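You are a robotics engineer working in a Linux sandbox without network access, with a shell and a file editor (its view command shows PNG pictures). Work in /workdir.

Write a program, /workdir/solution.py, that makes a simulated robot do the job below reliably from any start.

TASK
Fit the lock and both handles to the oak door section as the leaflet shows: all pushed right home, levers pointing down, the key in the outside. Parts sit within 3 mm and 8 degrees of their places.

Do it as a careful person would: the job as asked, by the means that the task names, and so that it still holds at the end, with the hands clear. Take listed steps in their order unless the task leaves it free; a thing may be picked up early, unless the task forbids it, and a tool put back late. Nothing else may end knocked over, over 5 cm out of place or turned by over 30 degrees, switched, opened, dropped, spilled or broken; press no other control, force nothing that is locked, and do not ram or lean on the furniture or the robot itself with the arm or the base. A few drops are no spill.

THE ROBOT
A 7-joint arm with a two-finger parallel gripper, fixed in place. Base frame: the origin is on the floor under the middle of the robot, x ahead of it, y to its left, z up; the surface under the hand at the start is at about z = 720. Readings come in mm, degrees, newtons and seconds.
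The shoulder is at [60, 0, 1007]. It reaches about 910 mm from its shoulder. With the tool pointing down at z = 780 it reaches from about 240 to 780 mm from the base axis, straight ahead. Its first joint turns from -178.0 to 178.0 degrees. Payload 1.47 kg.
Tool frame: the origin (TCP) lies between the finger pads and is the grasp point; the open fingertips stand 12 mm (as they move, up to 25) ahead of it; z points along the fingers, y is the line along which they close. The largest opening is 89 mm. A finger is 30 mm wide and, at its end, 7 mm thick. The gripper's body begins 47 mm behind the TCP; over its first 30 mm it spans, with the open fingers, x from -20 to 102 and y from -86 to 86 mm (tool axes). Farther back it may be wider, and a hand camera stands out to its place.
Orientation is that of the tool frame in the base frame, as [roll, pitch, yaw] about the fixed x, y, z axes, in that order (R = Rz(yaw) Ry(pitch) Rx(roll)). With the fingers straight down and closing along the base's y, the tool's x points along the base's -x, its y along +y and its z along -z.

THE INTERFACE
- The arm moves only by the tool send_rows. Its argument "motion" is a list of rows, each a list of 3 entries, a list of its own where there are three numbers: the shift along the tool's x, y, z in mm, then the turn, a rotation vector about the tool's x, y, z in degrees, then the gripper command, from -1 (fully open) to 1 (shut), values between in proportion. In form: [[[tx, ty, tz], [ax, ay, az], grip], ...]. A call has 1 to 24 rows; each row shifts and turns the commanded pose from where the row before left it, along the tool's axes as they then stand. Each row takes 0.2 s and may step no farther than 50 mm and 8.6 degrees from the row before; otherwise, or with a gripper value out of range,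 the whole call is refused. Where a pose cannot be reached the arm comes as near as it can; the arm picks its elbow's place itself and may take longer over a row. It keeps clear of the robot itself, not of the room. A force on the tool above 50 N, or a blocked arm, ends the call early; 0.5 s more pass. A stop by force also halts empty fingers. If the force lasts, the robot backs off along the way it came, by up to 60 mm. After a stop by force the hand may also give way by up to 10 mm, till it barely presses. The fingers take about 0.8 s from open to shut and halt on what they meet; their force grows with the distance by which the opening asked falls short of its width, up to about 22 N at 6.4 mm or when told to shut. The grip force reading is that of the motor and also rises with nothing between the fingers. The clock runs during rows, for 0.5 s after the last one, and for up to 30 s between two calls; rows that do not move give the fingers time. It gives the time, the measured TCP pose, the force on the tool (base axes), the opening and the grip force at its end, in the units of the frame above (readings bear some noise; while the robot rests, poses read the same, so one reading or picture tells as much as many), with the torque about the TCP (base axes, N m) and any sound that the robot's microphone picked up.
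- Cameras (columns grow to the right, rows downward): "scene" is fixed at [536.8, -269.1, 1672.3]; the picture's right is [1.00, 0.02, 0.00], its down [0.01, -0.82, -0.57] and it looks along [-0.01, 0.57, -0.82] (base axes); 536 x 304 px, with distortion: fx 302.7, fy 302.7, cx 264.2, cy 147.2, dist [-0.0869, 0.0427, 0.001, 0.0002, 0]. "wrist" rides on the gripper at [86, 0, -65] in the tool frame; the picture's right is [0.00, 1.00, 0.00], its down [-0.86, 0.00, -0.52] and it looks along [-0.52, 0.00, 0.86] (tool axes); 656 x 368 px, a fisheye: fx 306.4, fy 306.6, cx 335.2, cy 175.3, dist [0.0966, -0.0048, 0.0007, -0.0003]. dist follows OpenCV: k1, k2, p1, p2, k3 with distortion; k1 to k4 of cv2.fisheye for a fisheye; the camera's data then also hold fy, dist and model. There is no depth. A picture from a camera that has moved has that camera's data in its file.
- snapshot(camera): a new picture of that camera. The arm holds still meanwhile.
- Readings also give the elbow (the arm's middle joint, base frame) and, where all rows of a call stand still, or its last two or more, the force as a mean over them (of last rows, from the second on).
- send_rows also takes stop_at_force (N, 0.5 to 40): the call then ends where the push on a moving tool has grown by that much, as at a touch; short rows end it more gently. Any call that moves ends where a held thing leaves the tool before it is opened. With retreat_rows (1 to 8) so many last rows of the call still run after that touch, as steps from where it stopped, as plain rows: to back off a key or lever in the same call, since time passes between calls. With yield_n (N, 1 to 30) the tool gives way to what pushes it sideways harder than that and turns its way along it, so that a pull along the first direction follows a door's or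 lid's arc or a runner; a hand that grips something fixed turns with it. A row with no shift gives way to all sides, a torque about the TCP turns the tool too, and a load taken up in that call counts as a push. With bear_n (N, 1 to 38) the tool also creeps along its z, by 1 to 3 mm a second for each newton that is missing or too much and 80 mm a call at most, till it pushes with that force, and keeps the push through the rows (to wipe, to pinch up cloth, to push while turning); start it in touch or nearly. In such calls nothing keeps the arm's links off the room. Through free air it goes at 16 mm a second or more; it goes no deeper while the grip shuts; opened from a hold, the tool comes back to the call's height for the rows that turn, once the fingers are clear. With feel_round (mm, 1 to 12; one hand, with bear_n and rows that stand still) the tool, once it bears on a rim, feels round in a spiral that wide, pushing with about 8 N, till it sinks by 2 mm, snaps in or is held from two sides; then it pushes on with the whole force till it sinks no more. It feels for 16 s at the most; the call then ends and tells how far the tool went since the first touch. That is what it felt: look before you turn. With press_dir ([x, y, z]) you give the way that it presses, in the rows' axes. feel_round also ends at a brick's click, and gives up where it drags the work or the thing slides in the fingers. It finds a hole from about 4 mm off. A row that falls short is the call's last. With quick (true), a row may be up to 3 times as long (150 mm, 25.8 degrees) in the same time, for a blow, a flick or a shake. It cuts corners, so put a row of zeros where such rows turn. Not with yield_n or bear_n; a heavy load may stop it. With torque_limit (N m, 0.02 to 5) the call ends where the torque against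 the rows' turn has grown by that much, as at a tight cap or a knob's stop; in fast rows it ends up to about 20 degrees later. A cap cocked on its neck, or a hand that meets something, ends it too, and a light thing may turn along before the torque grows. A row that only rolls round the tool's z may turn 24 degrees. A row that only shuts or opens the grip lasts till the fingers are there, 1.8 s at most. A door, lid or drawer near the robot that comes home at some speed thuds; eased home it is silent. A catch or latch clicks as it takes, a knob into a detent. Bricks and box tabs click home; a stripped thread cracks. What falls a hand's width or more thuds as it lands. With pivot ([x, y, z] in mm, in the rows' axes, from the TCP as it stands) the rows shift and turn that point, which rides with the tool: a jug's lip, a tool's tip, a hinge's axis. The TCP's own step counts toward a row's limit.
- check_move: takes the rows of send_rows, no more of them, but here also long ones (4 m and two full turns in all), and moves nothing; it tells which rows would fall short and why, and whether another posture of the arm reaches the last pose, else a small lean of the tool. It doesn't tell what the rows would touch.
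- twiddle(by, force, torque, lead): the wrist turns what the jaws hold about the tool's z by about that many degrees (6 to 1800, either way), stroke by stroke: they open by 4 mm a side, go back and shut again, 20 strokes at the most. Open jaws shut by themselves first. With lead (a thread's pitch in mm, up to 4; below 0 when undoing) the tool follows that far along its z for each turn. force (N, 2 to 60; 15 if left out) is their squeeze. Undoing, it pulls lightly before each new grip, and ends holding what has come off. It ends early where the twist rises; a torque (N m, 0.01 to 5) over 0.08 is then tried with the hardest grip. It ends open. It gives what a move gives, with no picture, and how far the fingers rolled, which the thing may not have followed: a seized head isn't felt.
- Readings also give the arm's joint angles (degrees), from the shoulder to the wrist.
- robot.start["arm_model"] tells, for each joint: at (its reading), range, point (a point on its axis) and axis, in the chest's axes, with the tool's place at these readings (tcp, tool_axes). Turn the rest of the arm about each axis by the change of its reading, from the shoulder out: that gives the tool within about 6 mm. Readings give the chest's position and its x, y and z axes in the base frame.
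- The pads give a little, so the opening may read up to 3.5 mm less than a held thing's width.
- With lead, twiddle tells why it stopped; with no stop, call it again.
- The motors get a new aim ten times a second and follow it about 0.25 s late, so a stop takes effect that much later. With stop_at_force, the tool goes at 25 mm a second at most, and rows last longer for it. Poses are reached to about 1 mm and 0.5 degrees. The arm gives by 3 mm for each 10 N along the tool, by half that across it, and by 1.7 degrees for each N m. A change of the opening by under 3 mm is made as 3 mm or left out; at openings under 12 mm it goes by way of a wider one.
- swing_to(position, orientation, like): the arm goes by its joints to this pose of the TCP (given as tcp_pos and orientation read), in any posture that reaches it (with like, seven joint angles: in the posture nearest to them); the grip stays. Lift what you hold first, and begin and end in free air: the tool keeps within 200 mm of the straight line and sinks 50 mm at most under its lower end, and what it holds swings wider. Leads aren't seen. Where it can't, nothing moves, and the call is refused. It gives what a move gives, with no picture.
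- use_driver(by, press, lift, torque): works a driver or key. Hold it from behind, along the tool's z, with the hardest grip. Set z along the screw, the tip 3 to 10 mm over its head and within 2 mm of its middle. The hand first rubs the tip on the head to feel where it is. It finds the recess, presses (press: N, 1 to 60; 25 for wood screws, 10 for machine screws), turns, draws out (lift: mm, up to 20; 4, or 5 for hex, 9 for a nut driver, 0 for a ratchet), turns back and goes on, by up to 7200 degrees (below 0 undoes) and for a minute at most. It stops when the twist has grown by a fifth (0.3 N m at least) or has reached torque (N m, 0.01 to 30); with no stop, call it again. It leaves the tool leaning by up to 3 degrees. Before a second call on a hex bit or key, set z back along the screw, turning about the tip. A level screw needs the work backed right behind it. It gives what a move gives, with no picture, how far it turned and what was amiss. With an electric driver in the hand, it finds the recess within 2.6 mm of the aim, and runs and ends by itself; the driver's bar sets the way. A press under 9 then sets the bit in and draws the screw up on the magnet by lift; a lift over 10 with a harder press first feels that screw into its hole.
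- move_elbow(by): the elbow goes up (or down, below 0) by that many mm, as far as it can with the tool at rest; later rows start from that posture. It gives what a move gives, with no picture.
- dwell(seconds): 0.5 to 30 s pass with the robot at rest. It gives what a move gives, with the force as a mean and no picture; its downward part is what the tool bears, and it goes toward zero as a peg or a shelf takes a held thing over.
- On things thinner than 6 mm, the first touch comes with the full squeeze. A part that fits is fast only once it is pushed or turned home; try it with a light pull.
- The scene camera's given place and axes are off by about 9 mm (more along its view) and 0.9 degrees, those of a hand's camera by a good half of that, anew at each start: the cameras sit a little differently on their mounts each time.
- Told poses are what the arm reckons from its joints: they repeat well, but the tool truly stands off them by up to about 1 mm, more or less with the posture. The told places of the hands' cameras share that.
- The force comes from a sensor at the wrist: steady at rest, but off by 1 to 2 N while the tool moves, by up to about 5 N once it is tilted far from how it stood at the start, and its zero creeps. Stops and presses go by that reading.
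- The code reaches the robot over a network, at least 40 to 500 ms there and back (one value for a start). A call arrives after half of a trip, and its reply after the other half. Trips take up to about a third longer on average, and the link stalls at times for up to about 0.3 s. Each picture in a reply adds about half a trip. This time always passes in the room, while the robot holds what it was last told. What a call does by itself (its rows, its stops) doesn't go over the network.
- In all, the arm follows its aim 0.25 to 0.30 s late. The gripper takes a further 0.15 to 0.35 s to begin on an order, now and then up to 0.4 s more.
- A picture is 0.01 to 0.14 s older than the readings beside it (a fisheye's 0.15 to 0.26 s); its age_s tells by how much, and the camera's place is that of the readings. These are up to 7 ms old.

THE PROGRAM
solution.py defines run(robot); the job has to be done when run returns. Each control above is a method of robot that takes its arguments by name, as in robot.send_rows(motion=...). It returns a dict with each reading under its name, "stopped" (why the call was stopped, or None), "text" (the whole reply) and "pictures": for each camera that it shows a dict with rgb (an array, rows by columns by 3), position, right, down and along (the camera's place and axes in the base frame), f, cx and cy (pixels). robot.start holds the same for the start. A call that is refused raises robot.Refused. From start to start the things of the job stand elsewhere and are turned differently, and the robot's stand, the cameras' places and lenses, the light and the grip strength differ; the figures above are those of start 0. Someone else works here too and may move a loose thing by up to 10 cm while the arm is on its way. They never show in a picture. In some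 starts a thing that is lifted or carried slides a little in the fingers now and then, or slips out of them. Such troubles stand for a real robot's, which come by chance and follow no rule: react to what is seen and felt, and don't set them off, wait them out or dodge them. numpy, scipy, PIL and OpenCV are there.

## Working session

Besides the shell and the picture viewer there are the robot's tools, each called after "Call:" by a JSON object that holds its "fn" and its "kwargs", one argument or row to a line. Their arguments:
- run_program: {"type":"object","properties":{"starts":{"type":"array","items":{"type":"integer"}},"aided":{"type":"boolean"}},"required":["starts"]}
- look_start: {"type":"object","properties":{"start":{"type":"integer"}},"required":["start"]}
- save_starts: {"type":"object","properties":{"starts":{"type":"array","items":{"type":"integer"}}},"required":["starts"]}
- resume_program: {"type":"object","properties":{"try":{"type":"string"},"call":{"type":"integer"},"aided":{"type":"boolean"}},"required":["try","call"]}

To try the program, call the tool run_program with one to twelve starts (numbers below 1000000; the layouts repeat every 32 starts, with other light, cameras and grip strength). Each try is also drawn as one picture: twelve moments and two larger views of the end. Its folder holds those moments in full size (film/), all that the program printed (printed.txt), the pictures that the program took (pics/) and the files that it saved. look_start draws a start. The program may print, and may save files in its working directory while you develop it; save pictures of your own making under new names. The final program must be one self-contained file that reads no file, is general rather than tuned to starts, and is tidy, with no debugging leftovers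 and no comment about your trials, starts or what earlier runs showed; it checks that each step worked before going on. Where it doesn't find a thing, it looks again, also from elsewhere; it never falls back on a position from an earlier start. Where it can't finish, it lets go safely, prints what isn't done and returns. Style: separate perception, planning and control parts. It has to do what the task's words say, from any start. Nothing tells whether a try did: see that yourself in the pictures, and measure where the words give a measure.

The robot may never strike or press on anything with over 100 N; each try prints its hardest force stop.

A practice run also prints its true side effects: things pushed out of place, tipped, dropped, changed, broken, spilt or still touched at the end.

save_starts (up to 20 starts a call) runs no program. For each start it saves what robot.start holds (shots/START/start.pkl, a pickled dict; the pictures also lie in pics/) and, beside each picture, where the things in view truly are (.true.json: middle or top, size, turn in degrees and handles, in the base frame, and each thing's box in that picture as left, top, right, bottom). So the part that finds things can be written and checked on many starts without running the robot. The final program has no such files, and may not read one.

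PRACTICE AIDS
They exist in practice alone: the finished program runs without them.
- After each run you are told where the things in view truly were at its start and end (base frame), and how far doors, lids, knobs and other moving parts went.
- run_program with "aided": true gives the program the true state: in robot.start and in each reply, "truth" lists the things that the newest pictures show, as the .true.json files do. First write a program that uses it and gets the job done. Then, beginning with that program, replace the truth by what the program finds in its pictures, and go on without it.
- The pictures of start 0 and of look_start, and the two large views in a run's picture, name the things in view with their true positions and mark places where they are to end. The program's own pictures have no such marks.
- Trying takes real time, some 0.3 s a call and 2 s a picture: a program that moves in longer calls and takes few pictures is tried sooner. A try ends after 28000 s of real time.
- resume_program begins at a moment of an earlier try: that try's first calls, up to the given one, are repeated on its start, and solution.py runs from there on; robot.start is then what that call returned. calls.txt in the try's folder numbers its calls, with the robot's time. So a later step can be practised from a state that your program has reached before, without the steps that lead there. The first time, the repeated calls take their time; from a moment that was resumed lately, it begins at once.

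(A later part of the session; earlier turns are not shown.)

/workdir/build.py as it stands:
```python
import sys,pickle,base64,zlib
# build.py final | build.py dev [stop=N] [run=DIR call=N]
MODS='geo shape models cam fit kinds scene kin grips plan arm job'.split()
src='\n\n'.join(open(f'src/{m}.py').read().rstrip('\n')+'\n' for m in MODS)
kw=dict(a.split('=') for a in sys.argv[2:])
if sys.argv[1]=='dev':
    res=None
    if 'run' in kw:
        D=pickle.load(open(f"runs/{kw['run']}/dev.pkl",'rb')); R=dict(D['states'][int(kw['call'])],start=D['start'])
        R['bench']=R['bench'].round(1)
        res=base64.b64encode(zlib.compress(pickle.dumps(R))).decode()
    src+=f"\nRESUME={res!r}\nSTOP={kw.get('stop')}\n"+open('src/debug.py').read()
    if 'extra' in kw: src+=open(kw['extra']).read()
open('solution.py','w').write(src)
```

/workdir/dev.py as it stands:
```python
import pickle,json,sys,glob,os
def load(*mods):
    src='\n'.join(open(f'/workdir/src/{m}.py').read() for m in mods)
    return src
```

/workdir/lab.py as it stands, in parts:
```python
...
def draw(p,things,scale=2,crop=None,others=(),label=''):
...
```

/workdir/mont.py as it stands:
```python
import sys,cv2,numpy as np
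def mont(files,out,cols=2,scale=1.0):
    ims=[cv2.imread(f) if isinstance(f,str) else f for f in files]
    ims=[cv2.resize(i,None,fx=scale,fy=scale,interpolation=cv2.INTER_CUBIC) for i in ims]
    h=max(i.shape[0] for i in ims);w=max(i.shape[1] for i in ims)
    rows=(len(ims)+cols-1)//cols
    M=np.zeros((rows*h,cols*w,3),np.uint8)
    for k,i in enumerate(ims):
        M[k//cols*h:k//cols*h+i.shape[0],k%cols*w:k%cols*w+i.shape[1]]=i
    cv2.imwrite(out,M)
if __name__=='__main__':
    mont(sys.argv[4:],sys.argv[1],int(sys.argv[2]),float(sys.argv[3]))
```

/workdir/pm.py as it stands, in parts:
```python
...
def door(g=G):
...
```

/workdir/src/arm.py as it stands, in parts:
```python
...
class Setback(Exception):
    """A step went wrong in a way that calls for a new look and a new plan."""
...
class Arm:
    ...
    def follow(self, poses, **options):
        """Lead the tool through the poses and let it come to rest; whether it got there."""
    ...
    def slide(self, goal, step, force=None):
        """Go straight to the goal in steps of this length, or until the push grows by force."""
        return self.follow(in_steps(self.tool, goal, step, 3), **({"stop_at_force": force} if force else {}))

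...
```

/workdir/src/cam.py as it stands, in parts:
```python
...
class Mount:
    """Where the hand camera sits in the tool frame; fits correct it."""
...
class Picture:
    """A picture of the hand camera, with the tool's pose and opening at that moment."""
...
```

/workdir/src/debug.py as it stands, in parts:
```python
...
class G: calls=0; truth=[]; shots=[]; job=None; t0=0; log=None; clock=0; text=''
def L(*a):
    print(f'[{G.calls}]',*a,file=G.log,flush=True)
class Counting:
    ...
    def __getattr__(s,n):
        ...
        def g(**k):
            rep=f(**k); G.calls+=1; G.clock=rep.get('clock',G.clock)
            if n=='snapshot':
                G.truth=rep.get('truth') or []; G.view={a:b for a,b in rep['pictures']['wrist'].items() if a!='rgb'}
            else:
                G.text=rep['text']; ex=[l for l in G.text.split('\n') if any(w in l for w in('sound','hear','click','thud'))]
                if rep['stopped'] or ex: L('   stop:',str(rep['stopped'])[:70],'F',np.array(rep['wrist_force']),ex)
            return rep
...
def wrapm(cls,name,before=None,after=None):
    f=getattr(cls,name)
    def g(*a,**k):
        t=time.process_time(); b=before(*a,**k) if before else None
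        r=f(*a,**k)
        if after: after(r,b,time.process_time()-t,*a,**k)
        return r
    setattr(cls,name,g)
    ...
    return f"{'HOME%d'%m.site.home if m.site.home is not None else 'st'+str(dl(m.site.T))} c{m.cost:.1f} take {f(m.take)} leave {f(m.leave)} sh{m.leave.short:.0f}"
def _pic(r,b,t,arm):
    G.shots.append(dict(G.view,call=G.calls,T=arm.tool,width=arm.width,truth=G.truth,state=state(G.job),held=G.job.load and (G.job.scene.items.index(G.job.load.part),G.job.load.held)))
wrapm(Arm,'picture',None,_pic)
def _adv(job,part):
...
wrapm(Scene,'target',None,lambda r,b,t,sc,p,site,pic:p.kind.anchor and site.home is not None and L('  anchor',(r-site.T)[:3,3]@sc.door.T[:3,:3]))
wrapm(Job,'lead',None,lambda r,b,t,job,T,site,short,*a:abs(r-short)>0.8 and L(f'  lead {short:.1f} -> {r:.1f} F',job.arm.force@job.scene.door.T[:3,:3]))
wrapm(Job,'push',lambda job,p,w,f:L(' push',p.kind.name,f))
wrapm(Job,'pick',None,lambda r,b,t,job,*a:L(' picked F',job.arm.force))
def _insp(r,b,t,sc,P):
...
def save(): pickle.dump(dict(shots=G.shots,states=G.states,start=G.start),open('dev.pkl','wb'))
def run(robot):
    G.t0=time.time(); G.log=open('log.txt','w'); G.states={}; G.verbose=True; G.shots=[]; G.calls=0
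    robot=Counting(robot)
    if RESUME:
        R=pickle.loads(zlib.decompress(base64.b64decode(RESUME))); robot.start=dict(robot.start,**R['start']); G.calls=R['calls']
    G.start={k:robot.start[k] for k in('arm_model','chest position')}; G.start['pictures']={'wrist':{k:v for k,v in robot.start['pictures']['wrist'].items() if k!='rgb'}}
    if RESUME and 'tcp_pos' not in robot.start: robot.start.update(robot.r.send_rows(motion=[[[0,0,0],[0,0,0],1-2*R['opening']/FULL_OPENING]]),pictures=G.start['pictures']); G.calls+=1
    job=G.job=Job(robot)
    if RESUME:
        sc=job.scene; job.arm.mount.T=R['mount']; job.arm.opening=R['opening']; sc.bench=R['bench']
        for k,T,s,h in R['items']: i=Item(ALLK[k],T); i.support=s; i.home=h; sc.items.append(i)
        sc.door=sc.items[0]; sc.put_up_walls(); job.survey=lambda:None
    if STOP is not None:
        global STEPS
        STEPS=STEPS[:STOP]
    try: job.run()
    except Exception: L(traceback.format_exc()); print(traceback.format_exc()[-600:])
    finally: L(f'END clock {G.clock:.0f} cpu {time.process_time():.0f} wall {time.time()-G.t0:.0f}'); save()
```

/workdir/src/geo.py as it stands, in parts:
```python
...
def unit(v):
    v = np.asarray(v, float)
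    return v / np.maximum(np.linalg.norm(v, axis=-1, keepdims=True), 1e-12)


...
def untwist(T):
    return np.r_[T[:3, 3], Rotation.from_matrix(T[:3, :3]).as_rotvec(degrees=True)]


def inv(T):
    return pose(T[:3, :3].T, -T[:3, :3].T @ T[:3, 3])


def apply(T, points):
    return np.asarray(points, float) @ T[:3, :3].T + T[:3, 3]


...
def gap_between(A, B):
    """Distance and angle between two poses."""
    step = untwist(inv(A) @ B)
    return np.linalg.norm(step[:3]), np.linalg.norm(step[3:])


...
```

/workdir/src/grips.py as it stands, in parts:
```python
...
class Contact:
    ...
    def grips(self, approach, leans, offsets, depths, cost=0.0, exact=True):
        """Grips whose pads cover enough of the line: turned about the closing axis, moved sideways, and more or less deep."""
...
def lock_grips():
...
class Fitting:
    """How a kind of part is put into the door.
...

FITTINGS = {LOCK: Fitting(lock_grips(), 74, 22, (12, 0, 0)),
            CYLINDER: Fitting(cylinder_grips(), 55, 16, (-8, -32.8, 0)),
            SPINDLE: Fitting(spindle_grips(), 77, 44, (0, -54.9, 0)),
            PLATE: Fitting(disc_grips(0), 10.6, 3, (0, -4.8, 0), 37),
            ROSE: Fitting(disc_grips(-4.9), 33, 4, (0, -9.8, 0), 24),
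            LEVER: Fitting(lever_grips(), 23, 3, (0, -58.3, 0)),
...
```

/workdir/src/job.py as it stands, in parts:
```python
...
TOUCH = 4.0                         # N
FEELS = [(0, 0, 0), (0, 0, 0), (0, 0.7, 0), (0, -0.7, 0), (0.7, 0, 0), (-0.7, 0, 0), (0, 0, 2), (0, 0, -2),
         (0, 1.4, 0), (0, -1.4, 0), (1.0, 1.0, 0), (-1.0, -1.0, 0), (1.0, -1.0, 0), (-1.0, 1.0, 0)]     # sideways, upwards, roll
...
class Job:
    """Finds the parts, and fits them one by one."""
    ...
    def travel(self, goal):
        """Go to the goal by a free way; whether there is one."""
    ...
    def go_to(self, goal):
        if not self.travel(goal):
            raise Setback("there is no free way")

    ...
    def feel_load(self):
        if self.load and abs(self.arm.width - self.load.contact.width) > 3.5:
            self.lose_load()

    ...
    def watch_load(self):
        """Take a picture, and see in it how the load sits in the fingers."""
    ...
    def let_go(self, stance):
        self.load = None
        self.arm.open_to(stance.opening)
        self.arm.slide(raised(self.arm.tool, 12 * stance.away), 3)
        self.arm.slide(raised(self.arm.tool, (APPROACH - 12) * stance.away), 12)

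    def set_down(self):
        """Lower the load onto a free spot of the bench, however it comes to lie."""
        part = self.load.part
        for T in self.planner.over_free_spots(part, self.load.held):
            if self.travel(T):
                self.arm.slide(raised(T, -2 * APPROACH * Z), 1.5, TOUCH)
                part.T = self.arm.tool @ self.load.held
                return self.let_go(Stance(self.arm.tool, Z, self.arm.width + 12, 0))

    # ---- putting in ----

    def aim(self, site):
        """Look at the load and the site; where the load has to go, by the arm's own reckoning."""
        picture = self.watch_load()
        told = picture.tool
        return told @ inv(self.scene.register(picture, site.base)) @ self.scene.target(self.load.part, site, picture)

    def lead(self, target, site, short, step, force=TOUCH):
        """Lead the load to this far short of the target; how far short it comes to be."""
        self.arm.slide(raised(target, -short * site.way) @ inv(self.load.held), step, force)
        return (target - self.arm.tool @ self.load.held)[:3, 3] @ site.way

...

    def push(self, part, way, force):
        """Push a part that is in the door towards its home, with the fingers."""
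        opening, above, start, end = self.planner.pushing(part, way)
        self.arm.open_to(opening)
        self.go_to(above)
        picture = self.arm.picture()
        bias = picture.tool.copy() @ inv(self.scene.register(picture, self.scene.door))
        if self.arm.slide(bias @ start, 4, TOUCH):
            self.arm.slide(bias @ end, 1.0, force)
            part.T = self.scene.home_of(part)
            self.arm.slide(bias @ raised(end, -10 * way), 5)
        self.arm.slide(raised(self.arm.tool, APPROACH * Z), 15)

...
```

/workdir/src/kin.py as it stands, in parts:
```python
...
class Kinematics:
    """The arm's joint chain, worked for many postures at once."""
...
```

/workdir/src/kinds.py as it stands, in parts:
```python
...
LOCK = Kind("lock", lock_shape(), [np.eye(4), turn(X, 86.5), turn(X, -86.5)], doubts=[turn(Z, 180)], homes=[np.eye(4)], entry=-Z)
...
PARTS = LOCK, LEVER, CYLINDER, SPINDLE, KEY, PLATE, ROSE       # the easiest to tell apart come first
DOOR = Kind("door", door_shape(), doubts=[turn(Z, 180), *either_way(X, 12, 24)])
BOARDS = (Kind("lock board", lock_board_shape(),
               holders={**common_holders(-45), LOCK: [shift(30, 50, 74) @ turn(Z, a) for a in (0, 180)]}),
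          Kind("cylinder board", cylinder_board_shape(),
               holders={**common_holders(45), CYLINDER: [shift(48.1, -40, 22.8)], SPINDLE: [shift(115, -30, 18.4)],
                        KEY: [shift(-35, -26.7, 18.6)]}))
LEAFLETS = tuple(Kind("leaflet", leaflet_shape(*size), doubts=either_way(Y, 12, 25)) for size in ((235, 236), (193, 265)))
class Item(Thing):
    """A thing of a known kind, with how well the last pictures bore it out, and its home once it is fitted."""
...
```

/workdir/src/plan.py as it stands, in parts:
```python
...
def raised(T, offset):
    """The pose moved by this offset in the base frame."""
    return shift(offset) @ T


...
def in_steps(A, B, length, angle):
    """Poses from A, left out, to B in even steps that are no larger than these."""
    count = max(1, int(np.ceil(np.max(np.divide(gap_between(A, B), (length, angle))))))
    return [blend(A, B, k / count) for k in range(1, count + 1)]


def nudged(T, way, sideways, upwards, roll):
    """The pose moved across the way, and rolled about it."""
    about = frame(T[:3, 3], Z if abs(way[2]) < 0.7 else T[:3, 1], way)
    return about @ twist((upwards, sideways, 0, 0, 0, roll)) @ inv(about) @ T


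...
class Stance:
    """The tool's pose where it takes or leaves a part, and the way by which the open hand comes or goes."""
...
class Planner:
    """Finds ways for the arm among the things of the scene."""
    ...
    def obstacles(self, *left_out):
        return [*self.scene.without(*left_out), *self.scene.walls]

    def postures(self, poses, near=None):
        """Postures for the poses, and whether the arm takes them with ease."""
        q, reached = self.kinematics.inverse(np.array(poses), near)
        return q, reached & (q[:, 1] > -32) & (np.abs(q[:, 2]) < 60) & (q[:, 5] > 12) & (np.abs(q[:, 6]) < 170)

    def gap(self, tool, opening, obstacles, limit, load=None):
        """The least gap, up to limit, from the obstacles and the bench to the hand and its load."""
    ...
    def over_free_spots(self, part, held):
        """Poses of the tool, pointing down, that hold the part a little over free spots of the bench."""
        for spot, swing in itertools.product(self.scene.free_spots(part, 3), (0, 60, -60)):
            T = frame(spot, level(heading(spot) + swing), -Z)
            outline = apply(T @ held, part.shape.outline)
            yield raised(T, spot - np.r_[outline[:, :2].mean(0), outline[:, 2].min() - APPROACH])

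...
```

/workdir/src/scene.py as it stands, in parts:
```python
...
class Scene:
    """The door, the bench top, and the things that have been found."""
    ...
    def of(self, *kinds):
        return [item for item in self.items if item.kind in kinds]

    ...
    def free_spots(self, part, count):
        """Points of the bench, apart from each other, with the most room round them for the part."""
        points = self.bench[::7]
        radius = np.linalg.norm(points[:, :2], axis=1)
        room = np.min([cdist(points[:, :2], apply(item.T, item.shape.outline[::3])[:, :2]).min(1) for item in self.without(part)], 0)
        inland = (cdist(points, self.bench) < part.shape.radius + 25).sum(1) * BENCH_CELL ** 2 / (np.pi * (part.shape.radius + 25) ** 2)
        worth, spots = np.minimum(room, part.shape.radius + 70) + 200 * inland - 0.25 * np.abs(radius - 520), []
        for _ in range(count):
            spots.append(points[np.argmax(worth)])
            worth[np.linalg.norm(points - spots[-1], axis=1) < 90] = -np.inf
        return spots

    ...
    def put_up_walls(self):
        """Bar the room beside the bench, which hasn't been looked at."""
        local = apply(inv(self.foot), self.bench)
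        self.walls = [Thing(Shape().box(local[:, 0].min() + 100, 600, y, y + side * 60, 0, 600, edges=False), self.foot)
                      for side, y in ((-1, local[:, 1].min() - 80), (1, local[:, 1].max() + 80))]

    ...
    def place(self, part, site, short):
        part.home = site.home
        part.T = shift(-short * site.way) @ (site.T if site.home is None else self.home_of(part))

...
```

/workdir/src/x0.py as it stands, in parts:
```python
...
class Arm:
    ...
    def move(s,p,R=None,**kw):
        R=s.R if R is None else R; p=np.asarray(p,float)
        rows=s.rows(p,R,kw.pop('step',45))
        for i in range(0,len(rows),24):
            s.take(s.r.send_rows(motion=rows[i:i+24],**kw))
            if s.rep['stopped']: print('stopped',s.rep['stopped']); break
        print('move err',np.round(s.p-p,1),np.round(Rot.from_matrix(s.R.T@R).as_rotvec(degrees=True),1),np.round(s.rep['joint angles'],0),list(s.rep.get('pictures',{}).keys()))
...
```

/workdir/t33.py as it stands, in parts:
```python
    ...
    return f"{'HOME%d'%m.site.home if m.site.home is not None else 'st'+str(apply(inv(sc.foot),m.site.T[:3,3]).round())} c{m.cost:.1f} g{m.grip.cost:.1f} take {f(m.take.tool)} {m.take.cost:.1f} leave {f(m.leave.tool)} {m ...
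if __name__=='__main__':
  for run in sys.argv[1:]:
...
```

```bash
cd /workdir; ls runs/021_start0; cat runs/021_start0/log.txt | cut -c1-200 | head -90
```

```text
calls.txt
dev.pkl
film
film.png
log.txt
pics
printed.txt
solution.py
[23]  found lock b 0.54 [ 60. 278.  31.] cylind 0.66 [ -22. -328.   33.] leafle 0.70 [ 30. 556. 116.] leafle 0.67 [ 247. -240.  137.] keyhol 0.62 [ 69. 229.  32.] lock 0.67 [101. 320.  51.] keyhol 0.6
[33] survey door [477.4 328.5 910.4] 0.67 lock 0.54 cyli 0.66 leaf 0.70 leaf 0.67 keyh 0.62 lock 0.67 keyh 0.60 cyli 0.65 spin 0.67 key 0.75 leve 0.53 leve 0.45 rose 0.52 rose 0.48 50s
[33] == lock at [101. 320.  51.] clock 105 cpu 52 wall 119
[43]  review 3 lock b 0.56 d1.6/0 leafle 0.52 d3.6/0 keyhol 0.47 d1.5/2 lock 0.53 d1.5/1 0s
[43]  plan HOME0 c1.4 take 1/-36 0.0 leave 0/7 1.4 sh11 0s
[48]  confirm 0.71 [-0.4 -1.  -0.3 -0.1  0.2  0.2] err [ 0.2 -1.2 -0.4]
[50]  confirm 0.61 [-0.5  0.3  0.3 -0.3  0.2 -0.2] err [-0.4 -1.4 -0.1]
[52]  confirm 0.59 [ 0.3  0.3 -0.2  0.2 -0.  -0.1] err [-0.4 -0.9 -0.3]
[56]  held 0.60 w22.0 [-0.1 -0.1 -0.4  0.  -0.3 -0.3] err [-1.5 -1.3 -0.6] 0.1s
[56]  picked F [-0.5 -0.2 -4.5]
[56]  carry HOME0 c1.2 take - leave 0/7 1.2 sh11
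[58]  held 0.61 w21.5 [ 0.1 -0.1  0.3  0.  -0.1  0.2] err [-0.5 -1.9 -0.7] 0.1s
[58]   reg [-0.3  0.6 -0.5]
[60]  held 0.59 w21.5 [ 0.4 -0.1  0.5 -0.  -0.2 -0.2] err [-0.7 -1.2 -0.3] 0.1s
[60]   reg [0.1 0.3 0.1]
[63]    stop: stopped in row 4: the force on the tool changed by as much as was aske F [-1.  -0.8 -3.4] []
[63]   lead 11.0 -> 67.8 F [-1.3  0.1 -3.4]
[65]  held 0.61 w21.5 [-0.3  0.1 -0.3  0.   0.1  0.1] err [-0.8 -1.   0. ] 0.1s
[65]   reg [-0.3 -0.2 -0.1]
[67]    stop: stopped in row 10: the force on the tool changed by as much as was ask F [-1.2 -0.7 -3.5] []
[67]   lead 61.7 -> 67.6 F [-1.3  0.4 -3.5]
[69]  held 0.61 w21.5 [-0.   0.  -0.1  0.   0.   0. ] err [-1.3 -1.1 -0.5] 0.1s
[69]   reg [-0.1 -0.2  0.1]
[70]   lead 70.6 -> 71.5 F [-0.4  0.1 -4.8]
[71]    stop: stopped in row 11: the force on the tool changed by as much as was ask F [-0.6 -1.3 -3.3] []
[71]   lead 61.6 -> 67.1 F [-1.3 -0.5 -3.3]
[73]  held 0.62 w22.0 [ 0.  -0.   0.1  0.  -0.1  0.1] err [-0.7 -0.8 -0.5] 0.1s
[73]   reg [-0.2 -0.5 -0.8]
[75]    stop: stopped in row 7: the force on the tool changed by as much as was aske F [-0.6 -0.6 -2.6] []
[75]   lead 61.7 -> 69.2 F [-0.8 -0.  -2.6]
[77]  held 0.61 w21.5 [-0.  -0.  -0.1 -0.   0.2 -0.1] err [-0.3 -0.8 -0.6] 0.1s
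[77]   reg [-0.2 -0.1 -0.3]
[79]    stop: stopped in row 11: the force on the tool changed by as much as was ask F [-1.1 -1.1 -3.3] []
[79]   lead 63.1 -> 68.0 F [-1.6 -0.  -3.3]
[81]  held 0.60 w21.5 [-0.  0. -0. -0. -0. -0.] err [-1.6 -0.8 -0. ] 0.1s
[81]   reg [-0.1 -0.1  0.1]
[83]    stop: stopped in row 12: the force on the tool changed by as much as was ask F [-1.1 -1.1 -3.3] []
[83]   lead 62.0 -> 66.8 F [-1.6 -0.  -3.3]
[85]  held 0.60 w21.5 [ 0. -0. -0. -0. -0. -0.] err [-1.2 -0.5 -0.5] 0.1s
[85]   reg [-0.1 -0.3  0.3]
[87]    stop: stopped in row 6: the force on the tool changed by as much as was aske F [ 0.  -0.2 -2.7] []
[87]   lead 60.9 -> 69.9 F [-0.1 -0.1 -2.7]
[89]  held 0.59 w21.5 [-0.  -0.  -0.1 -0.   0.1  0. ] err [-0.8 -1.1  0.2] 0.1s
[89]   reg [ 0.2  0.3 -0.3]
[91]    stop: stopped in row 11: the force on the tool changed by as much as was ask F [-0.4 -0.2 -3.8] []
[91]   lead 63.8 -> 69.6 F [-0.4  0.1 -3.8]
[93]  held 0.62 w21.5 [0.  0.  0.2 0.  0.  0. ] err [-0.5 -1.7 -0.3] 0.1s
[93]   reg [-0.1  0.1 -0.3]
[95]    stop: stopped in row 13: the force on the tool changed by as much as was ask F [-0.9 -0.9 -3.5] []
[95]   lead 63.5 -> 67.7 F [-1.3 -0.  -3.5]
[97]  held 0.61 w21.5 [ 0.   0.   0.1  0.  -0.  -0. ] err [-1.2 -1.2 -0.5] 0.1s
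[97]   reg [-0.3 -0.  -0.5]
[99]    stop: stopped in row 11: the force on the tool changed by as much as was ask F [-0.9  0.4 -3.3] []
[99]   lead 61.5 -> 66.9 F [-0.4  0.9 -3.3]
[101]  held 0.62 w22.0 [ 0.2 -0.   0.2  0.   0.  -0.2] err [-0.3 -1.5  0.6] 0.1s
[101]   reg [ 0.1  0.1 -0.2]
[103]    stop: stopped in row 8: the force on the tool changed by as much as was aske F [-0.8 -1.  -3.5] []
[103]   lead 61.2 -> 67.9 F [-1.3 -0.1 -3.5]
[105]  held 0.60 w21.5 [-0.2  0.  -0.3  0.   0.1  0.1] err [-0.9 -1.2 -0.3] 0.1s
[105]   reg [0.1 0.4 0.1]
[109]    stop: stopped in row 14: the force on the tool changed by as much as was ask F [-1.4  0.7 -4.7] []
[109]   lead 11.0 -> 19.0 F [-0.5  1.5 -4.7]
[111]  held 0.60 w21.5 [-0.1 -0.  -0.5  0.   0.1  0. ] err [ 0.2 -1.4 -0.8] 0.1s
[111]   reg [-0.2  0.3 -0.1]
[113]    stop: stopped in row 3: the force on the tool changed by as much as was aske F [-3.1  0.4 -3.7] []
[113]   lead 13.0 -> 21.9 F [-1.9  2.5 -3.7]
[114]   lead 24.9 -> 22.7 F [-6.   3.6 -6.1]
[115]  held 0.58 w21.5 [-0.1  0.  -0.3  0.   0.5  0. ] err [-0.3 -2.1 -0.7] 0.1s
[115]   reg [0.2 0.2 0.1]
[117]    stop: stopped in row 8: the force on the tool changed by as much as was aske F [-3.8 -1.6 -3.5] []
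[117]   lead 13.7 -> 21.9 F [-3.8  1.5 -3.5]
[118]   lead 24.9 -> 23.8 F [-3.1 -1.  -5.7]
[120] SETBACK the lock does not go in
[120]  route None 0s
[120]  route None 0s
[120]  route None 0s
[120]  route None 0s
[120]  route None 0s
[120]  route None 0s
[120]  route None 0s
[120]  route None 0s
[120]  route None 0s
[120] == lock at [ -1.  -1. 182.] clock 281 cpu 56 wall 285
[129]  review 3 lock 0.10 d5.3/9 GONE 0s
[132] Traceback (most recent call last):
  File "solution.py", line 1937, in run
    try: job.run()
         ~~~~~~~^^
  File "solution.py", line 1842, in run
    if not self.fit_all(kinds):
```

```bash
cd /workdir && sed -n '60,68p' runs/021_start0/calls.txt | cut -c1-400; cat > ov.py <<'EOF'
from lab import *
from PIL import Image
ALLK=(DOOR,)+BOARDS+LEAFLETS+PARTS
def load_run(run):
    return pickle.load(open(f'runs/{run}/dev.pkl','rb'))
def shot(run,D,call,after=True):
    """picture at this call, scene as of the next picture (after) or before"""
    k=[s['call'] for s in D['shots']].index(call); s=D['shots'][k]
    st=D['shots'][k+1]['state'] if after and k+1<len(D['shots']) else s['state']
    sc=Scene()
    for kk,T,su,h in st['items']: i=Item(ALLK[kk],T); i.support=su; i.home=h; sc.items.append(i)
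    sc.door=sc.items[0] if sc.items else None
    f=glob.glob(f'runs/{run}/pics/{call:03d}_wrist.png')
    p=Picture(dict(s,rgb=np.array(Image.open(f[0]).convert('RGB'))),s['T'],s['width'],Mount(st['mount']))
    part=None
    if s['held']:
        h=D['shots'][k+1]['held'] if after and k+1<len(D['shots']) and D['shots'][k+1]['held'] else s['held']
        part=sc.items[h[0]]; part.T=s['T']@h[1]
    return p,sc,part,s
if __name__=='__main__':
    run=sys.argv[1]; D=load_run(run); kw=dict(a.split('=') for a in sys.argv[2:] if '=' in a); ims=[]
    for c in [int(a) for a in sys.argv[2:] if '=' not in a]:
        p,sc,part,s=shot(run,D,c,kw.get('after','1')=='1')
        crop=eval(kw.get('crop','None'))
        ims.append(draw(p,[] if 'plain' in kw else sc.items,float(kw.get('scale',1)),crop,label=c))
    n=int(kw.get('cols',2)); ims+=[0*ims[0]]*(-len(ims)%n)
    cv2.imwrite('ov.png',np.vstack([np.hstack(ims[i:i+n]) for i in range(0,len(ims),n)]))
EOF
ls runs/021_start0/pics | head -30 | tr '\n' ' '; python3 ov.py 021_start0 60 scale=2 cols=1
```

```text
60 178.1 s snapshot
61 179.6 s send_rows
62 183.8 s send_rows
63 185.2 s send_rows
64 186.7 s send_rows
65 186.9 s snapshot
66 188.4 s send_rows
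67 191.1 s send_rows
68 192.4 s send_rows
000_scene.json 000_scene.png 000_wrist.json 000_wrist.png 004_wrist.json 004_wrist.png 007_wrist.json 007_wrist.png 009_wrist.json 009_wrist.png 012_wrist.json 012_wrist.png 014_wrist.json 014_wrist.png 017_wrist.json 017_wrist.png 019_wrist.json 019_wrist.png 022_wrist.json 022_wrist.png 024_wrist.json 024_wrist.png 027_wrist.json 027_wrist.png 029_wrist.json 029_wrist.png 033_wrist.json 033_wrist.png 036_wrist.json 036_wrist.png Traceback (most recent call last):
  File "/workdir/ov.py", line 23, in <module>
    p,sc,part,s=shot(run,D,c,kw.get('after','1')=='1')
                ~~~~^^^^^^^^^^^^^^^^^^^^^^^^^^^^^^^^^^
  File "/workdir/ov.py", line 14, in shot
    p=Picture(dict(s,rgb=np.array(Image.open(f[0]).convert('RGB'))),s['T'],s['width'],Mount(st['mount']))
                                             ~^^^
IndexError: list index out of range
```

View /workdir/ov.png

```text
The path /workdir/ov.png does not exist. Please provide a valid path.
```

```bash
cd /workdir && ls runs/021_start0/pics | grep png | tr '\n' ' '; python3 - <<'EOF'
import pickle
D=pickle.load(open('/workdir/runs/021_start0/dev.pkl','rb')); print([s['call'] for s in D['shots']])
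EOF
cat runs/021_start0/pics/033_wrist.json | head -c 600
```

```text
000_scene.png 000_wrist.png 004_wrist.png 007_wrist.png 009_wrist.png 012_wrist.png 014_wrist.png 017_wrist.png 019_wrist.png 022_wrist.png 024_wrist.png 027_wrist.png 029_wrist.png 033_wrist.png 036_wrist.png 040_wrist.png 043_wrist.png 049_wrist.png 051_wrist.png 057_wrist.png 063_wrist.png 066_wrist.png 068_wrist.png 073_wrist.png 075_wrist.png 077_wrist.png 083_wrist.png 087_wrist.png 092_wrist.png 096_wrist.png 101_wrist.png 105_wrist.png 110_wrist.png 114_wrist.png 119_wrist.png 123_wrist.png 128_wrist.png 135_wrist.png 139_wrist.png 149_wrist.png 153_wrist.png 156_wrist.png 160_wrist.png [3, 5, 7, 9, 11, 13, 15, 17, 19, 21, 23, 26, 28, 31, 33, 37, 39, 43, 48, 50, 52, 56, 58, 60, 65, 69, 73, 77, 81, 85, 89, 93, 97, 101, 105, 111, 115, 123, 126, 129]
{"position": [535.8, 185.7, 1052.5], "right": [-0.9408, -0.3392, 0.001], "down": [-0.2611, 0.7261, 0.6361], "along": [-0.2164, 0.5981, -0.7716], "f": 306.4, "cx": 335.2, "cy": 175.3, "fy": 306.6, "dist": [0.0966, -0.0048, 0.0007, -0.0003], "model": "fisheye", "age_s": 0.22}
```

```bash
cd /workdir && sed -i "s|f=glob.glob(f'runs/{run}/pics/{call:03d}_wrist.png')|f=sorted(glob.glob(f'runs/{run}/pics/*_wrist.png'),key=lambda n:int(os.path.basename(n).split('_')[0])); f=f[len(f)-len(D['shots'])+k-int(kw_off):]|" ov.py && sed -i 's/^ALLK=/kw_off=os.environ.get("OFF",0)\nALLK=/' ov.py && OFF=1 python3 ov.py 021_start0 60 scale=2 cols=1
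```

```text
(no output)
```

View /workdir/ov.png

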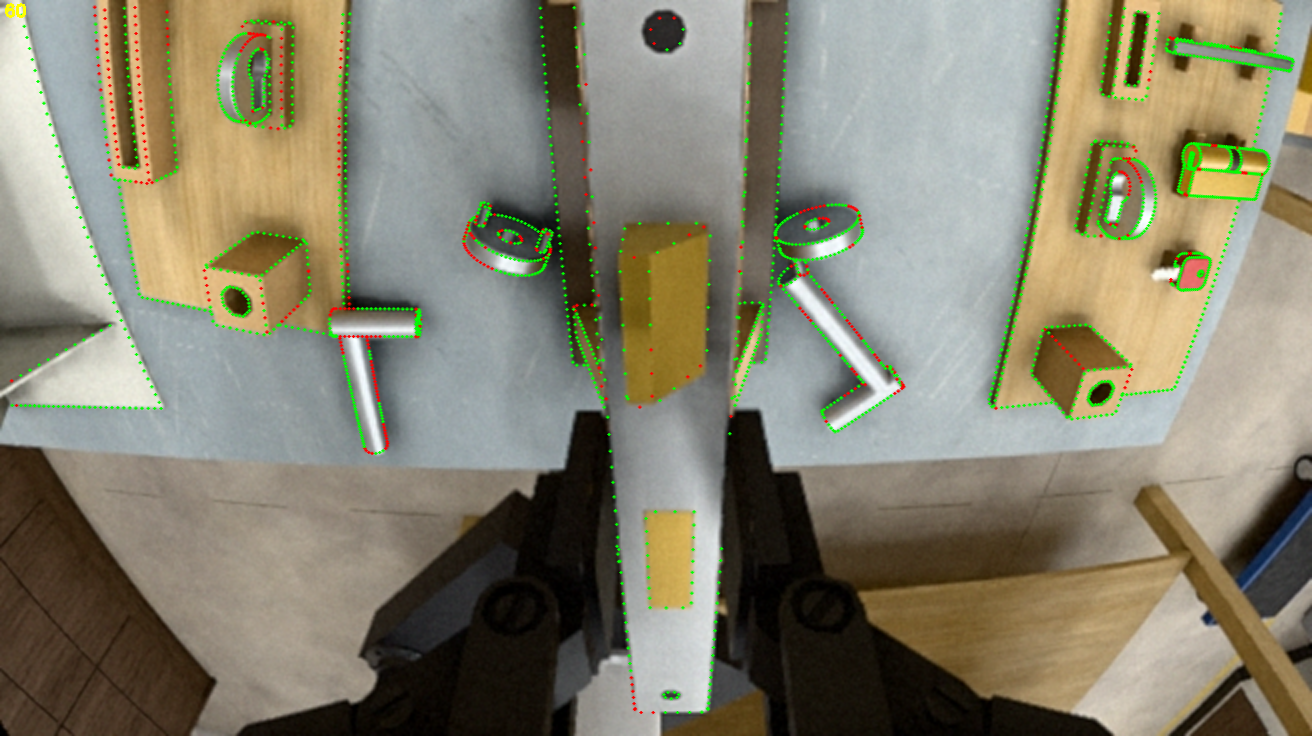

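```bash
cd /workdir && python3 - <<'EOF'
s=open('src/debug.py').read()
s=s.replace("L('   stop:',str(rep['stopped'])[:70]","L('   stop:',str(rep['stopped']).replace('stopped in ','').replace('the force on the tool changed by as much as was asked','F')[:110]")
s=s.replace("held=G.job.load and (G.job.scene.items.index(G.job.load.part),G.job.load.held)))","held=G.job.load and G.job.load.part in G.job.scene.items and (G.job.scene.items.index(G.job.load.part),G.job.load.held)))")
s=s.replace("def _pic(r,b,t,arm):\n","def _pic(r,b,t,arm):\n    if len(G.shots)%10==9: save()\n")
open('src/debug.py','w').write(s)
EOF
cat > e1.py <<'EOF'

def put(self, move):
    site, part = move.site, self.load.part
    self.go_to(raised(site.T, -(site.depth + 28) * site.way) @ inv(self.load.held))
    self.lead(self.aim(site), site, site.depth + 4, 4)
    target=self.aim(site); R=self.scene.door.T[:3,:3]
    def rep(tag):
        e=untwist(inv(target)@self.arm.tool@self.load.held); L(tag,e,'F',self.arm.force@R, G.text.replace('\n',' | ')[-330:] if 'x' in tag else '')
    for off,y,F in (((0,0,0),1.5,12),((1.5,1,0),2.5,12),((-3,-1.5,0),1.5,12),((0,0,2),1.5,12)):
        self.lead(nudged(target,site.way,*off),site,site.depth+2,3,None); rep('start')
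        for d in (16,16,24):
            ok=self.arm.follow(in_steps(self.arm.tool,raised(self.arm.tool,d*site.way),1.0 if d==16 else 1.5,3),stop_at_force=F,yield_n=y); rep('x' if off==(0,0,0) and d==24 else 'y')
        short=(target - self.arm.tool @ self.load.held)[:3, 3] @ site.way
        self.arm.slide(raised(self.arm.tool,-(site.depth+2-short)*site.way),4)
        self.watch_load()
    raise KeyError
Job.put=put
EOF
python3 build.py dev run=021_start0 call=33 extra=e1.py
```

```text
(no output)
```

Call:
{"fn": "resume_program", "kwargs": {
  "try": "runs/021_start0",
  "call": 33,
  "aided": true
}}

```text
start 0: the program ran to its end; ended at 230 s after 51 calls; force stops 0; side effects: lockset lock is still touched; picture: runs/022_start0/film.png
truly, at the start (base frame, mm): sash lock middle [322.0, 627.0, 772.0], turned -58.0 degrees; square spindle middle [792.0, 146.0, 747.0], turned -42.0 degrees; lock cylinder middle [750.0, 84.0, 751.0], turned -42.0 degrees; lever rose middle [389.0, 368.0, 745.0], turned -162.0 degrees; keyhole plate middle [364.0, 541.0, 754.0], turned -58.0 degrees; steel lever middle [226.0, 367.0, 730.0], turned 128.0 degrees; lever rose middle [510.0, 235.0, 745.0], turned 64.0 degrees; keyhole plate middle [673.0, 125.0, 754.0], turned -42.0 degrees; steel lever middle [459.0, 165.0, 729.0], turned -4.0 degrees; door key middle [691.0, 36.0, 747.0], turned -42.0 degrees; lock board middle [323.0, 568.0, 752.0], turned -58.0 degrees
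truly, at the end (base frame, mm): sash lock middle [478.0, 329.0, 956.0], turned -47.0 degrees; square spindle middle [792.0, 146.0, 747.0], turned -42.0 degrees; lock cylinder middle [750.0, 84.0, 751.0], turned -42.0 degrees; lever rose middle [389.0, 368.0, 745.0], turned -162.0 degrees; keyhole plate middle [364.0, 540.0, 754.0], turned -58.0 degrees; steel lever middle [226.0, 367.0, 730.0], turned 128.0 degrees; lever rose middle [510.0, 235.0, 745.0], turned 64.0 degrees; keyhole plate middle [673.0, 125.0, 754.0], turned -42.0 degrees; steel lever middle [459.0, 165.0, 729.0], turned -4.0 degrees; door key middle [691.0, 36.0, 747.0], turned -42.0 degrees; lock board middle [323.0, 568.0, 752.0], turned -58.0 degrees; leaflet middle [823.0, 335.0, 853.0], turned -45.0 degrees; cylinder board middle [694.0, 81.0, 752.0], turned -42.0 degrees
truly, parts that move: brown sample box lid flap turns from 90 (shut) to 0 (open) degrees: 0 at the start, 0 to 0 on the way, 0 at the end
Traceback (most recent call last):
  File "solution.py", line 1938, in run
    try: job.run()
         ~~~~~~~^^
  File "solution.py", line 1842, in run
    if not self.fit_all(kinds):
           ~~~~~~~~~~~~^^^^^^^
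  File "solution.py", line 1831, in fit_all
    self.advance(part) if part else self.search(next(searches))
    ~~~~~~~~~~~~^^^^^^
  File "solution.py", line 1886, in g
    r=f(*a,**k)
  File "solution.py", line 1817, in advance
    self.put(move)
    ~~~~~~~~^^^^^^
  File "solution.py", line 1956, in put
    raise KeyError
KeyError
```

```bash
cd /workdir && cat runs/$(ls runs | tail -1)/log.txt | cut -c1-500 | head -60
```

```text
[33] == lock at [101. 320.  51.] clock 0 cpu 1 wall 0
[43]  review 3 lock b 0.58 d1.3/0 leafle 0.51 d3.6/0 keyhol 0.61 d1.0/2 lock 0.56 d1.4/0 0s
[43]  plan HOME0 c1.4 take 1/-35 0.0 leave 0/7 1.4 sh11 0s
[48]  confirm 0.70 [ 0.1 -0.4 -0.5 -0.4 -0.1  0.1] err [ 0.6 -0.8 -0.4]
[50]  confirm 0.61 [-0.9  0.3  0.2 -0.3  0.3 -0.1] err [-0.4 -1.3 -0.2]
[52]  confirm 0.59 [ 0.2  0.3 -0.2  0.2  0.  -0.1] err [-0.5 -0.8 -0.4]
[56]  held 0.58 w22.0 [-0.4 -0.1 -0.9  0.   0.2 -0.2] err [-0.7 -1.3 -0.1] 0.1s
[56]  picked F [-0.4 -0.2 -4.6]
[56]  carry HOME0 c1.4 take - leave 0/7 1.4 sh11
[58]  held 0.61 w22.0 [ 0.1 -0.2  0.4  0.  -0.3  0.2] err [-0.8 -1.5 -0.2] 0.1s
[58]   reg [-0.1 -0.2 -0.3]
[60]  held 0.61 w21.5 [ 0.1  0.   0.1  0.  -0.1 -0. ] err [-0.6 -1.   0. ] 0.1s
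[60]   reg [ 0.5  0.1 -0.5]
[61] start [-0.1  0.2 75.9  0.1  0.  -0. ] F [-0.4  0.2 -4.5] 
[62] y [-3.   0.3 61.   0.3 -0.5 -0.2] F [ 0.6  0.3 -4.8] 
[63] y [-2.8  0.3 45.2  0.3 -0.4 -0.1] F [ 0.1  0.1 -4.5] 
[64] x [-1.6  0.  21.9  0.2 -0.3 -0.1] F [ 0.2  0.1 -4.4] orque: [0.04, -0.05, 0.01] | width: 21.5 | finger_force: 22.0 | joint angles: [51.9, 12.5, -15.0, 105.1, 3.9, 62.8, -9.4] | elbow: [140.0, 79.9, 1281.9] | joints allow a turn about the tool's z of: [190.0, -170.0] | chest position: [0.0, 0.2, 1006.7] | chest axes: [[1.0, 0.0, -0.0001], [0.0, 1.0, -0.0001], [0.0001, 0.0001, 1.0]]
[66]  held 0.61 w21.5 [-0.1 -0.  -0.1  0.  -0.7 -0. ] err [-0.5 -0.9 -0. ] 0.1s
[67] start [ 1.5  1.  75.8  0.1 -0.1 -0. ] F [-0.5  0.1 -4.6] 
[68] y [-1.6  0.8 64.3  0.  -0.  -0. ] F [-2.4 -0.9 -1.2] 
[69] y [-8.4  0.5 53.8  0.  -0.1 -0. ] F [-1.6 -1.4  3.8] 
[70]    stop: row 7: F; the commanded pose now lies on the row's line, as far along as the tool got F [-0.2 -0.9 -2.2] []
[70] y [-8.4  0.3 53.5  0.  -0.7 -0. ] F [-0.8 -0.5 -2.2] 
[72]  held 0.59 w21.5 [-1.3  0.1  1.7  0.2 -8.  -0. ] err [-0.6 -1.2 -0.6] 0.1s
[73] start [-2.9 -1.4 75.9  0.  -0.1 -0. ] F [-0.3  0.1 -4.8] 
[74]    stop: row 14: F; the commanded pose now lies on the row's line, as far along as the tool got F [-1.  -0.7 -1.3] []
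[74] y [-2.5 -1.2 69.4 -0.3  0.2 -0.2] F [-1.2  0.2 -1.3] 
[75]    stop: row 8: F; the commanded pose now lies on the row's line, as far along as the tool got F [-0.2 -0.2 -2.8] []
[75] y [-2.4 -1.  69.4 -0.3  0.1 -0.2] F [-0.3 -0.  -2.8] 
[76]    stop: row 7: F; the commanded pose now lies on the row's line, as far along as the tool got F [-1.  -0.9 -2.3] []
[76] y [-2.  -0.8 69.  -0.4 -0.7 -0.1] F [-1.3  0.1 -2.3] 
[78]  held 0.56 w21.5 [-0.1  0.  -0.1  0.   1.2  0.1] err [-1.  -1.1 -0.1] 0.1s
[79] start [-0.1  0.2 76.1 -0.1 -0.  -1.9] F [-0.4 -0.1 -4.7] 
[80]    stop: row 16: F; the commanded pose now lies on the row's line, as far along as the tool got F [-0.6 -0.2 -2. ] []
[80] y [-0.4  0.6 68.6 -0.5 -0.4 -1.8] F [-0.6  0.3 -2. ] 
[81]    stop: row 10: F; the commanded pose now lies on the row's line, as far along as the tool got F [-0.2  0.  -2.6] []
[81] y [-1.2  0.5 68.5 -0.6 -0.9 -1.5] F [-0.1  0.1 -2.6] 
[82]    stop: row 7: F; the commanded pose now lies on the row's line, as far along as the tool got F [-0.3 -0.2 -2.4] []
[82] y [-1.3  0.6 68.5 -0.6 -0.9 -1.6] F [-0.4  0.1 -2.4] 
[84]  held 0.56 w21.5 [ 0.1 -0.   0.4 -0.  -0.4  0. ] err [-1.5 -1.1  0.5] 0.1s
[84] Traceback (most recent call last):
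  File "solution.py", line 1938, in run
    try: job.run()
         ~~~~~~~^^
  File "solution.py", line 1842, in run
    if not self.fit_all(kinds):
           ~~~~~~~~~~~~^^^^^^^
  File "solution.py", line 1831, in fit_all
    self.advance(part) if part else self.search(next(searches))
    ~~~~~~~~~~~~^^^^^^
  File "solution.py", line 1886, in g
    r=f(*a,**k)
  File "solution.py", line 1817, in advance
    self.put(move)
    ~~~~~~~~^^^^^^
  File "solution.py", line 1956, in put
    raise KeyError
KeyError

[84] END clock 230 cpu 4 wall 109
```

```bash
cd /workdir && export OMP_NUM_THREADS=1; cat >> ov.py <<'EOF'
def scene_at(D,call):
    st=D['states'][call]; sc=Scene(); sc.bench=st['bench']
    for kk,T,su,h in st['items']: i=Item(ALLK[kk],T); i.support=su; i.home=h; sc.items.append(i)
    sc.door=sc.items[0]; sc.put_up_walls()
    return sc,Planner(Kinematics(D['start']),Mount(st['mount']),sc),st
EOF
cat > t39.py <<'EOF'
from ov import *
D=load_run('021_start0'); sc,pl,st=scene_at(D,120); part=sc.of(LOCK)[0]; held=[s for s in D['shots'] if s['held']][-1]['held'][1]
print(st['tool'])
for T in pl.over_free_spots(part,held):
    print(T[:3,3],pl.postures([T]),pl.gap(T,22,pl.obstacles(part),30,(part.shape,held)),pl.gap(st['tool'],22,pl.obstacles(part),30,(part.shape,held)))
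EOF
python3 t39.py
```

```text
[[   0.71    0.71    0.01  476.44]
 [   0.71   -0.71    0.01  329.11]
 [   0.01    0.     -1.   1028.85]
 [   0.      0.      0.      1.  ]]
[614.07 590.71 871.23] (array([[46.84, 62.76, -0.03, 38.73,  0.03, 77.06,  2.92]]), array([False])) 30 27.914425240752962
[622.29 588.51 871.23] (array([[ 46.31,  62.93,  -0.03,  38.49,   0.03,  77.12, -57.61]]), array([False])) 23.23316249211483 27.914425240752962
[611.87 598.94 871.23] (array([[47.34, 62.95, -0.03, 38.46,  0.03, 77.13, 63.42]]), array([False])) 15.743212697820866 27.914425240752962
[468.36 851.23 871.67] (array([[64.38, 65.2 , -0.03, 34.89,  0.03, 76.94,  3.17]]), array([False])) 30 27.914425240752962
[476.87 851.57 871.67] (array([[ 63.92,  65.2 ,  -0.03,  34.89,   0.03,  76.88, -57.29]]), array([False])) 30 27.914425240752962
[463.81 858.43 871.67] (array([[64.81, 65.2 , -0.03, 34.89,  0.03, 76.88, 63.6 ]]), array([False])) 30 27.914425240752962
[572.73 703.28 871.37] (array([[53.91, 64.64, -0.03, 35.94,  0.03, 77.51,  3.04]]), array([False])) 30 27.914425240752962
[581.16 702.09 871.37] (array([[ 53.42,  64.73,  -0.03,  35.79,   0.03,  77.51, -57.45]]), array([False])) 30 27.914425240752962
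[569.55 711.18 871.37] (array([[54.38, 64.74, -0.03, 35.78,  0.03, 77.52, 63.51]]), array([False])) 30 27.914425240752962
```

```bash
cd /workdir && python3 - <<'EOF'
s=open('src/job.py').read()
a=s.index('    def put(self'); b=s.index('    def push(self')
s=s[:a]+'''    def feed(self, target, site, short, end):
        """Lead the load on from this far short of the target, slowly at first; how far short it comes to be."""
        for goal, step in ((max(end, short - 12), 0.6), (end, 1.2)):
            if short > goal and (short := self.lead(target, site, goal, step)) > goal + 1:
                break
        return short

    def put(self, move):
        """Bring the load to its site. Where it meets a lead-in it is moved as that pushes it; on a rim it feels round."""
        site, part = move.site, self.load.part
        self.go_to(raised(site.T, -(site.depth + 28) * site.way) @ inv(self.load.held))
        short = self.lead(self.aim(site), site, site.depth + 4, 4)
        end, enough = (-1.5, 3) if site.home is None else (move.leave.short, max(FITTINGS[part.kind].most_short, move.leave.short + 1.5))
        offset, feels, unloaded = np.zeros(3), itertools.cycle(FEELS), self.arm.force
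        feel = next(feels)
        for _ in range(MOST_FEEDS if site.depth else 1):
            target = nudged(raised(self.aim(site), offset), site.way, *feel)
            self.lead(target, site, short, 1.0, None)
            short = self.feed(target, site, short, end)
            if short < enough:
                break
            push = self.arm.force - unloaded
            sideways = push - (push @ site.way) * site.way
            if np.linalg.norm(sideways) > 0.6 and np.linalg.norm(offset) < 4:
                offset = offset + 0.6 * unit(sideways)
            else:
                feel = next(feels)
            short = self.lead(target, site, short + 2.5, 1.5, None)
        else:
            self.lead(target, site, site.depth + 28, 3, None)
            raise Setback(f"the {part.kind.name} does not go in")
        self.feel_load()
        self.scene.place(part, site, max(short, 0))
        self.let_go(move.leave)

'''+s[b:]
s=s.replace('''FEELS = [(0, 0, 0), (0, 0, 0), (0, 0.7''','''MOST_FEEDS = 16
FEELS = [(0, 0, 0), (0, 0.7''')
a=s.index('    def set_down(self'); b=s.index('    # ---- putting in')
s=s[:a]+'''    def set_down(self):
        """Lower the load onto a free spot of the bench, however it comes to lie."""
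        part = self.load.part
        any(self.travel(T) for T in self.planner.over_free_spots(part, self.load.held))
        height = apply(self.arm.tool @ self.load.held, part.shape.outline)[:, 2].min() - self.scene.height
        self.arm.slide(raised(self.arm.tool, -(height + 10) * Z), 1.5, TOUCH)
        part.T = self.arm.tool @ self.load.held
        self.let_go(Stance(self.arm.tool, Z, self.arm.width + 12, 0))

'''+s[b:]
open('src/job.py','w').write(s)
s=open('src/scene.py').read()
s=s.replace('''        points = self.bench[::7]
        radius = np.linalg.norm(points[:, :2], axis=1)
''','''        points = self.bench[np.abs(np.linalg.norm(self.bench[:, :2], axis=1) - 550) < 190][::5]
        radius = np.linalg.norm(points[:, :2], axis=1)
''')
open('src/scene.py','w').write(s)
s=open('src/grips.py').read()
s=s.replace("Fitting(lock_grips(), 74, 22,","Fitting(lock_grips(), 74, 34,")
open('src/grips.py','w').write(s)
s=open('src/debug.py').read()
s=s.replace(".replace('the force on the tool changed by as much as was asked','F')[:110]",".replace('the force on the tool changed by as much as was asked','F').replace('; the commanded pose now lies on the row\\'s line, as far along as the tool got','')[:110]")
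s=s.replace("abs(r-short)>0.8 and L(f'  lead {short:.1f} -> {r:.1f} F',job.arm.force@job.scene.door.T[:3,:3]))","(abs(r-short)>0.8 or a[0]==1.2 or short==site.depth+4) and L(f'  lead {short:.1f} -> {r:.1f} F',job.arm.force@job.scene.door.T[:3,:3],'off',(T-site.T)[:3,3]@job.scene.door.T[:3,:3]))")
s=s.replace("if rep['stopped'] or ex:","if (rep['stopped'] and 'as much as was asked' not in rep['stopped']) or ex:")
s=s.replace("wrapm(Job,'pick',","wrapm(Arm,'slide',None,lambda r,b,t,arm,goal,step,force=None:not r and not G.job.load and L(f'  slide stop {gap_between(arm.tool,goal)[0]:.1f} short F',arm.force@G.job.scene.door.T[:3,:3]))\nwrapm(Job,'pick',")
s=s.replace("print(traceback.format_exc()[-600:])","print(traceback.format_exc()[-200:])")
open('src/debug.py','w').write(s)
EOF
python3 build.py dev run=021_start0 call=33
```

```text
(no output)
```

Call:
{"fn": "resume_program", "kwargs": {
  "try": "runs/021_start0",
  "call": 33,
  "aided": true
}}

```text
start 0: the program ran to its end; ended at 2011 s after 692 calls; force stops 0; side effects: none; picture: runs/023_start0/film.png
truly, at the start (base frame, mm): sash lock middle [322.0, 627.0, 772.0], turned -58.0 degrees; square spindle middle [792.0, 146.0, 747.0], turned -42.0 degrees; lock cylinder middle [750.0, 84.0, 751.0], turned -42.0 degrees; lever rose middle [389.0, 368.0, 745.0], turned -162.0 degrees; keyhole plate middle [364.0, 541.0, 754.0], turned -58.0 degrees; steel lever middle [226.0, 367.0, 730.0], turned 128.0 degrees; lever rose middle [510.0, 235.0, 745.0], turned 64.0 degrees; keyhole plate middle [673.0, 125.0, 754.0], turned -42.0 degrees; steel lever middle [459.0, 165.0, 729.0], turned -4.0 degrees; door key middle [691.0, 36.0, 747.0], turned -42.0 degrees; lock board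 middle [323.0, 568.0, 752.0], turned -58.0 degrees
truly, at the end (base frame, mm): sash lock middle [477.0, 329.0, 879.0], turned -45.0 degrees; square spindle middle [500.0, 357.0, 860.0], turned -45.0 degrees; lock cylinder middle [448.0, 303.0, 860.0], turned -46.0 degrees; keyhole plate middle [469.0, 251.0, 737.0], turned -19.0 degrees; steel lever middle [226.0, 366.0, 730.0], turned 128.0 degrees; lever rose middle [545.0, 218.0, 745.0], turned 64.0 degrees; steel lever middle [459.0, 165.0, 729.0], turned -4.0 degrees; door key middle [691.0, 36.0, 747.0], turned -42.0 degrees; cylinder board middle [694.0, 81.0, 752.0], turned -42.0 degrees; leaflet middle [823.0, 335.0, 853.0], turned -45.0 degrees; lock board middle [324.0, 568.0, 752.0], turned -58.0 degrees
truly, parts that move: brown sample box lid flap turns from 90 (shut) to 0 (open) degrees: 0 at the start, 0 to 0 on the way, 0 at the end
Trying again: something is not where it was.
Trying again: there is no way to take the rose.
Trying again: there is no way to take the rose.
Trying again: there is no way to take the rose.
Trying again: there is no way to take the rose.
Trying again: there is no way to take the rose.
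Trying again: there is no way to take the rose.
Trying again: there is no way to take the rose.
Trying again: there is no way to take the rose.
Trying again: there is no way to take the rose.
Trying again: there is no way to take the rose.
Trying again: there is no way to take the rose.
Trying again: there is no way to take the rose.
Trying again: there is no way to take the rose.
Trying again: there is no way to take the rose.
Trying again: there is no way to take the rose.
Trying again: there is no way to take the rose.
Trying again: there is no way to take the rose.
Trying again: there is no way to take the rose.
Trying again: there is no way to take the rose.
Trying again: there is no way to take the rose.
Trying again: there is no way to take the rose.
Trying again: there is no way to take the rose.
Trying again: there is no way to take the rose.
Trying again: there is no way to take the rose.
Trying again: there is no way to take the rose.
Trying again: there is no way to take the rose.
Trying again: there is no way to take the rose.
Trying again: there is no way to take the rose.
```

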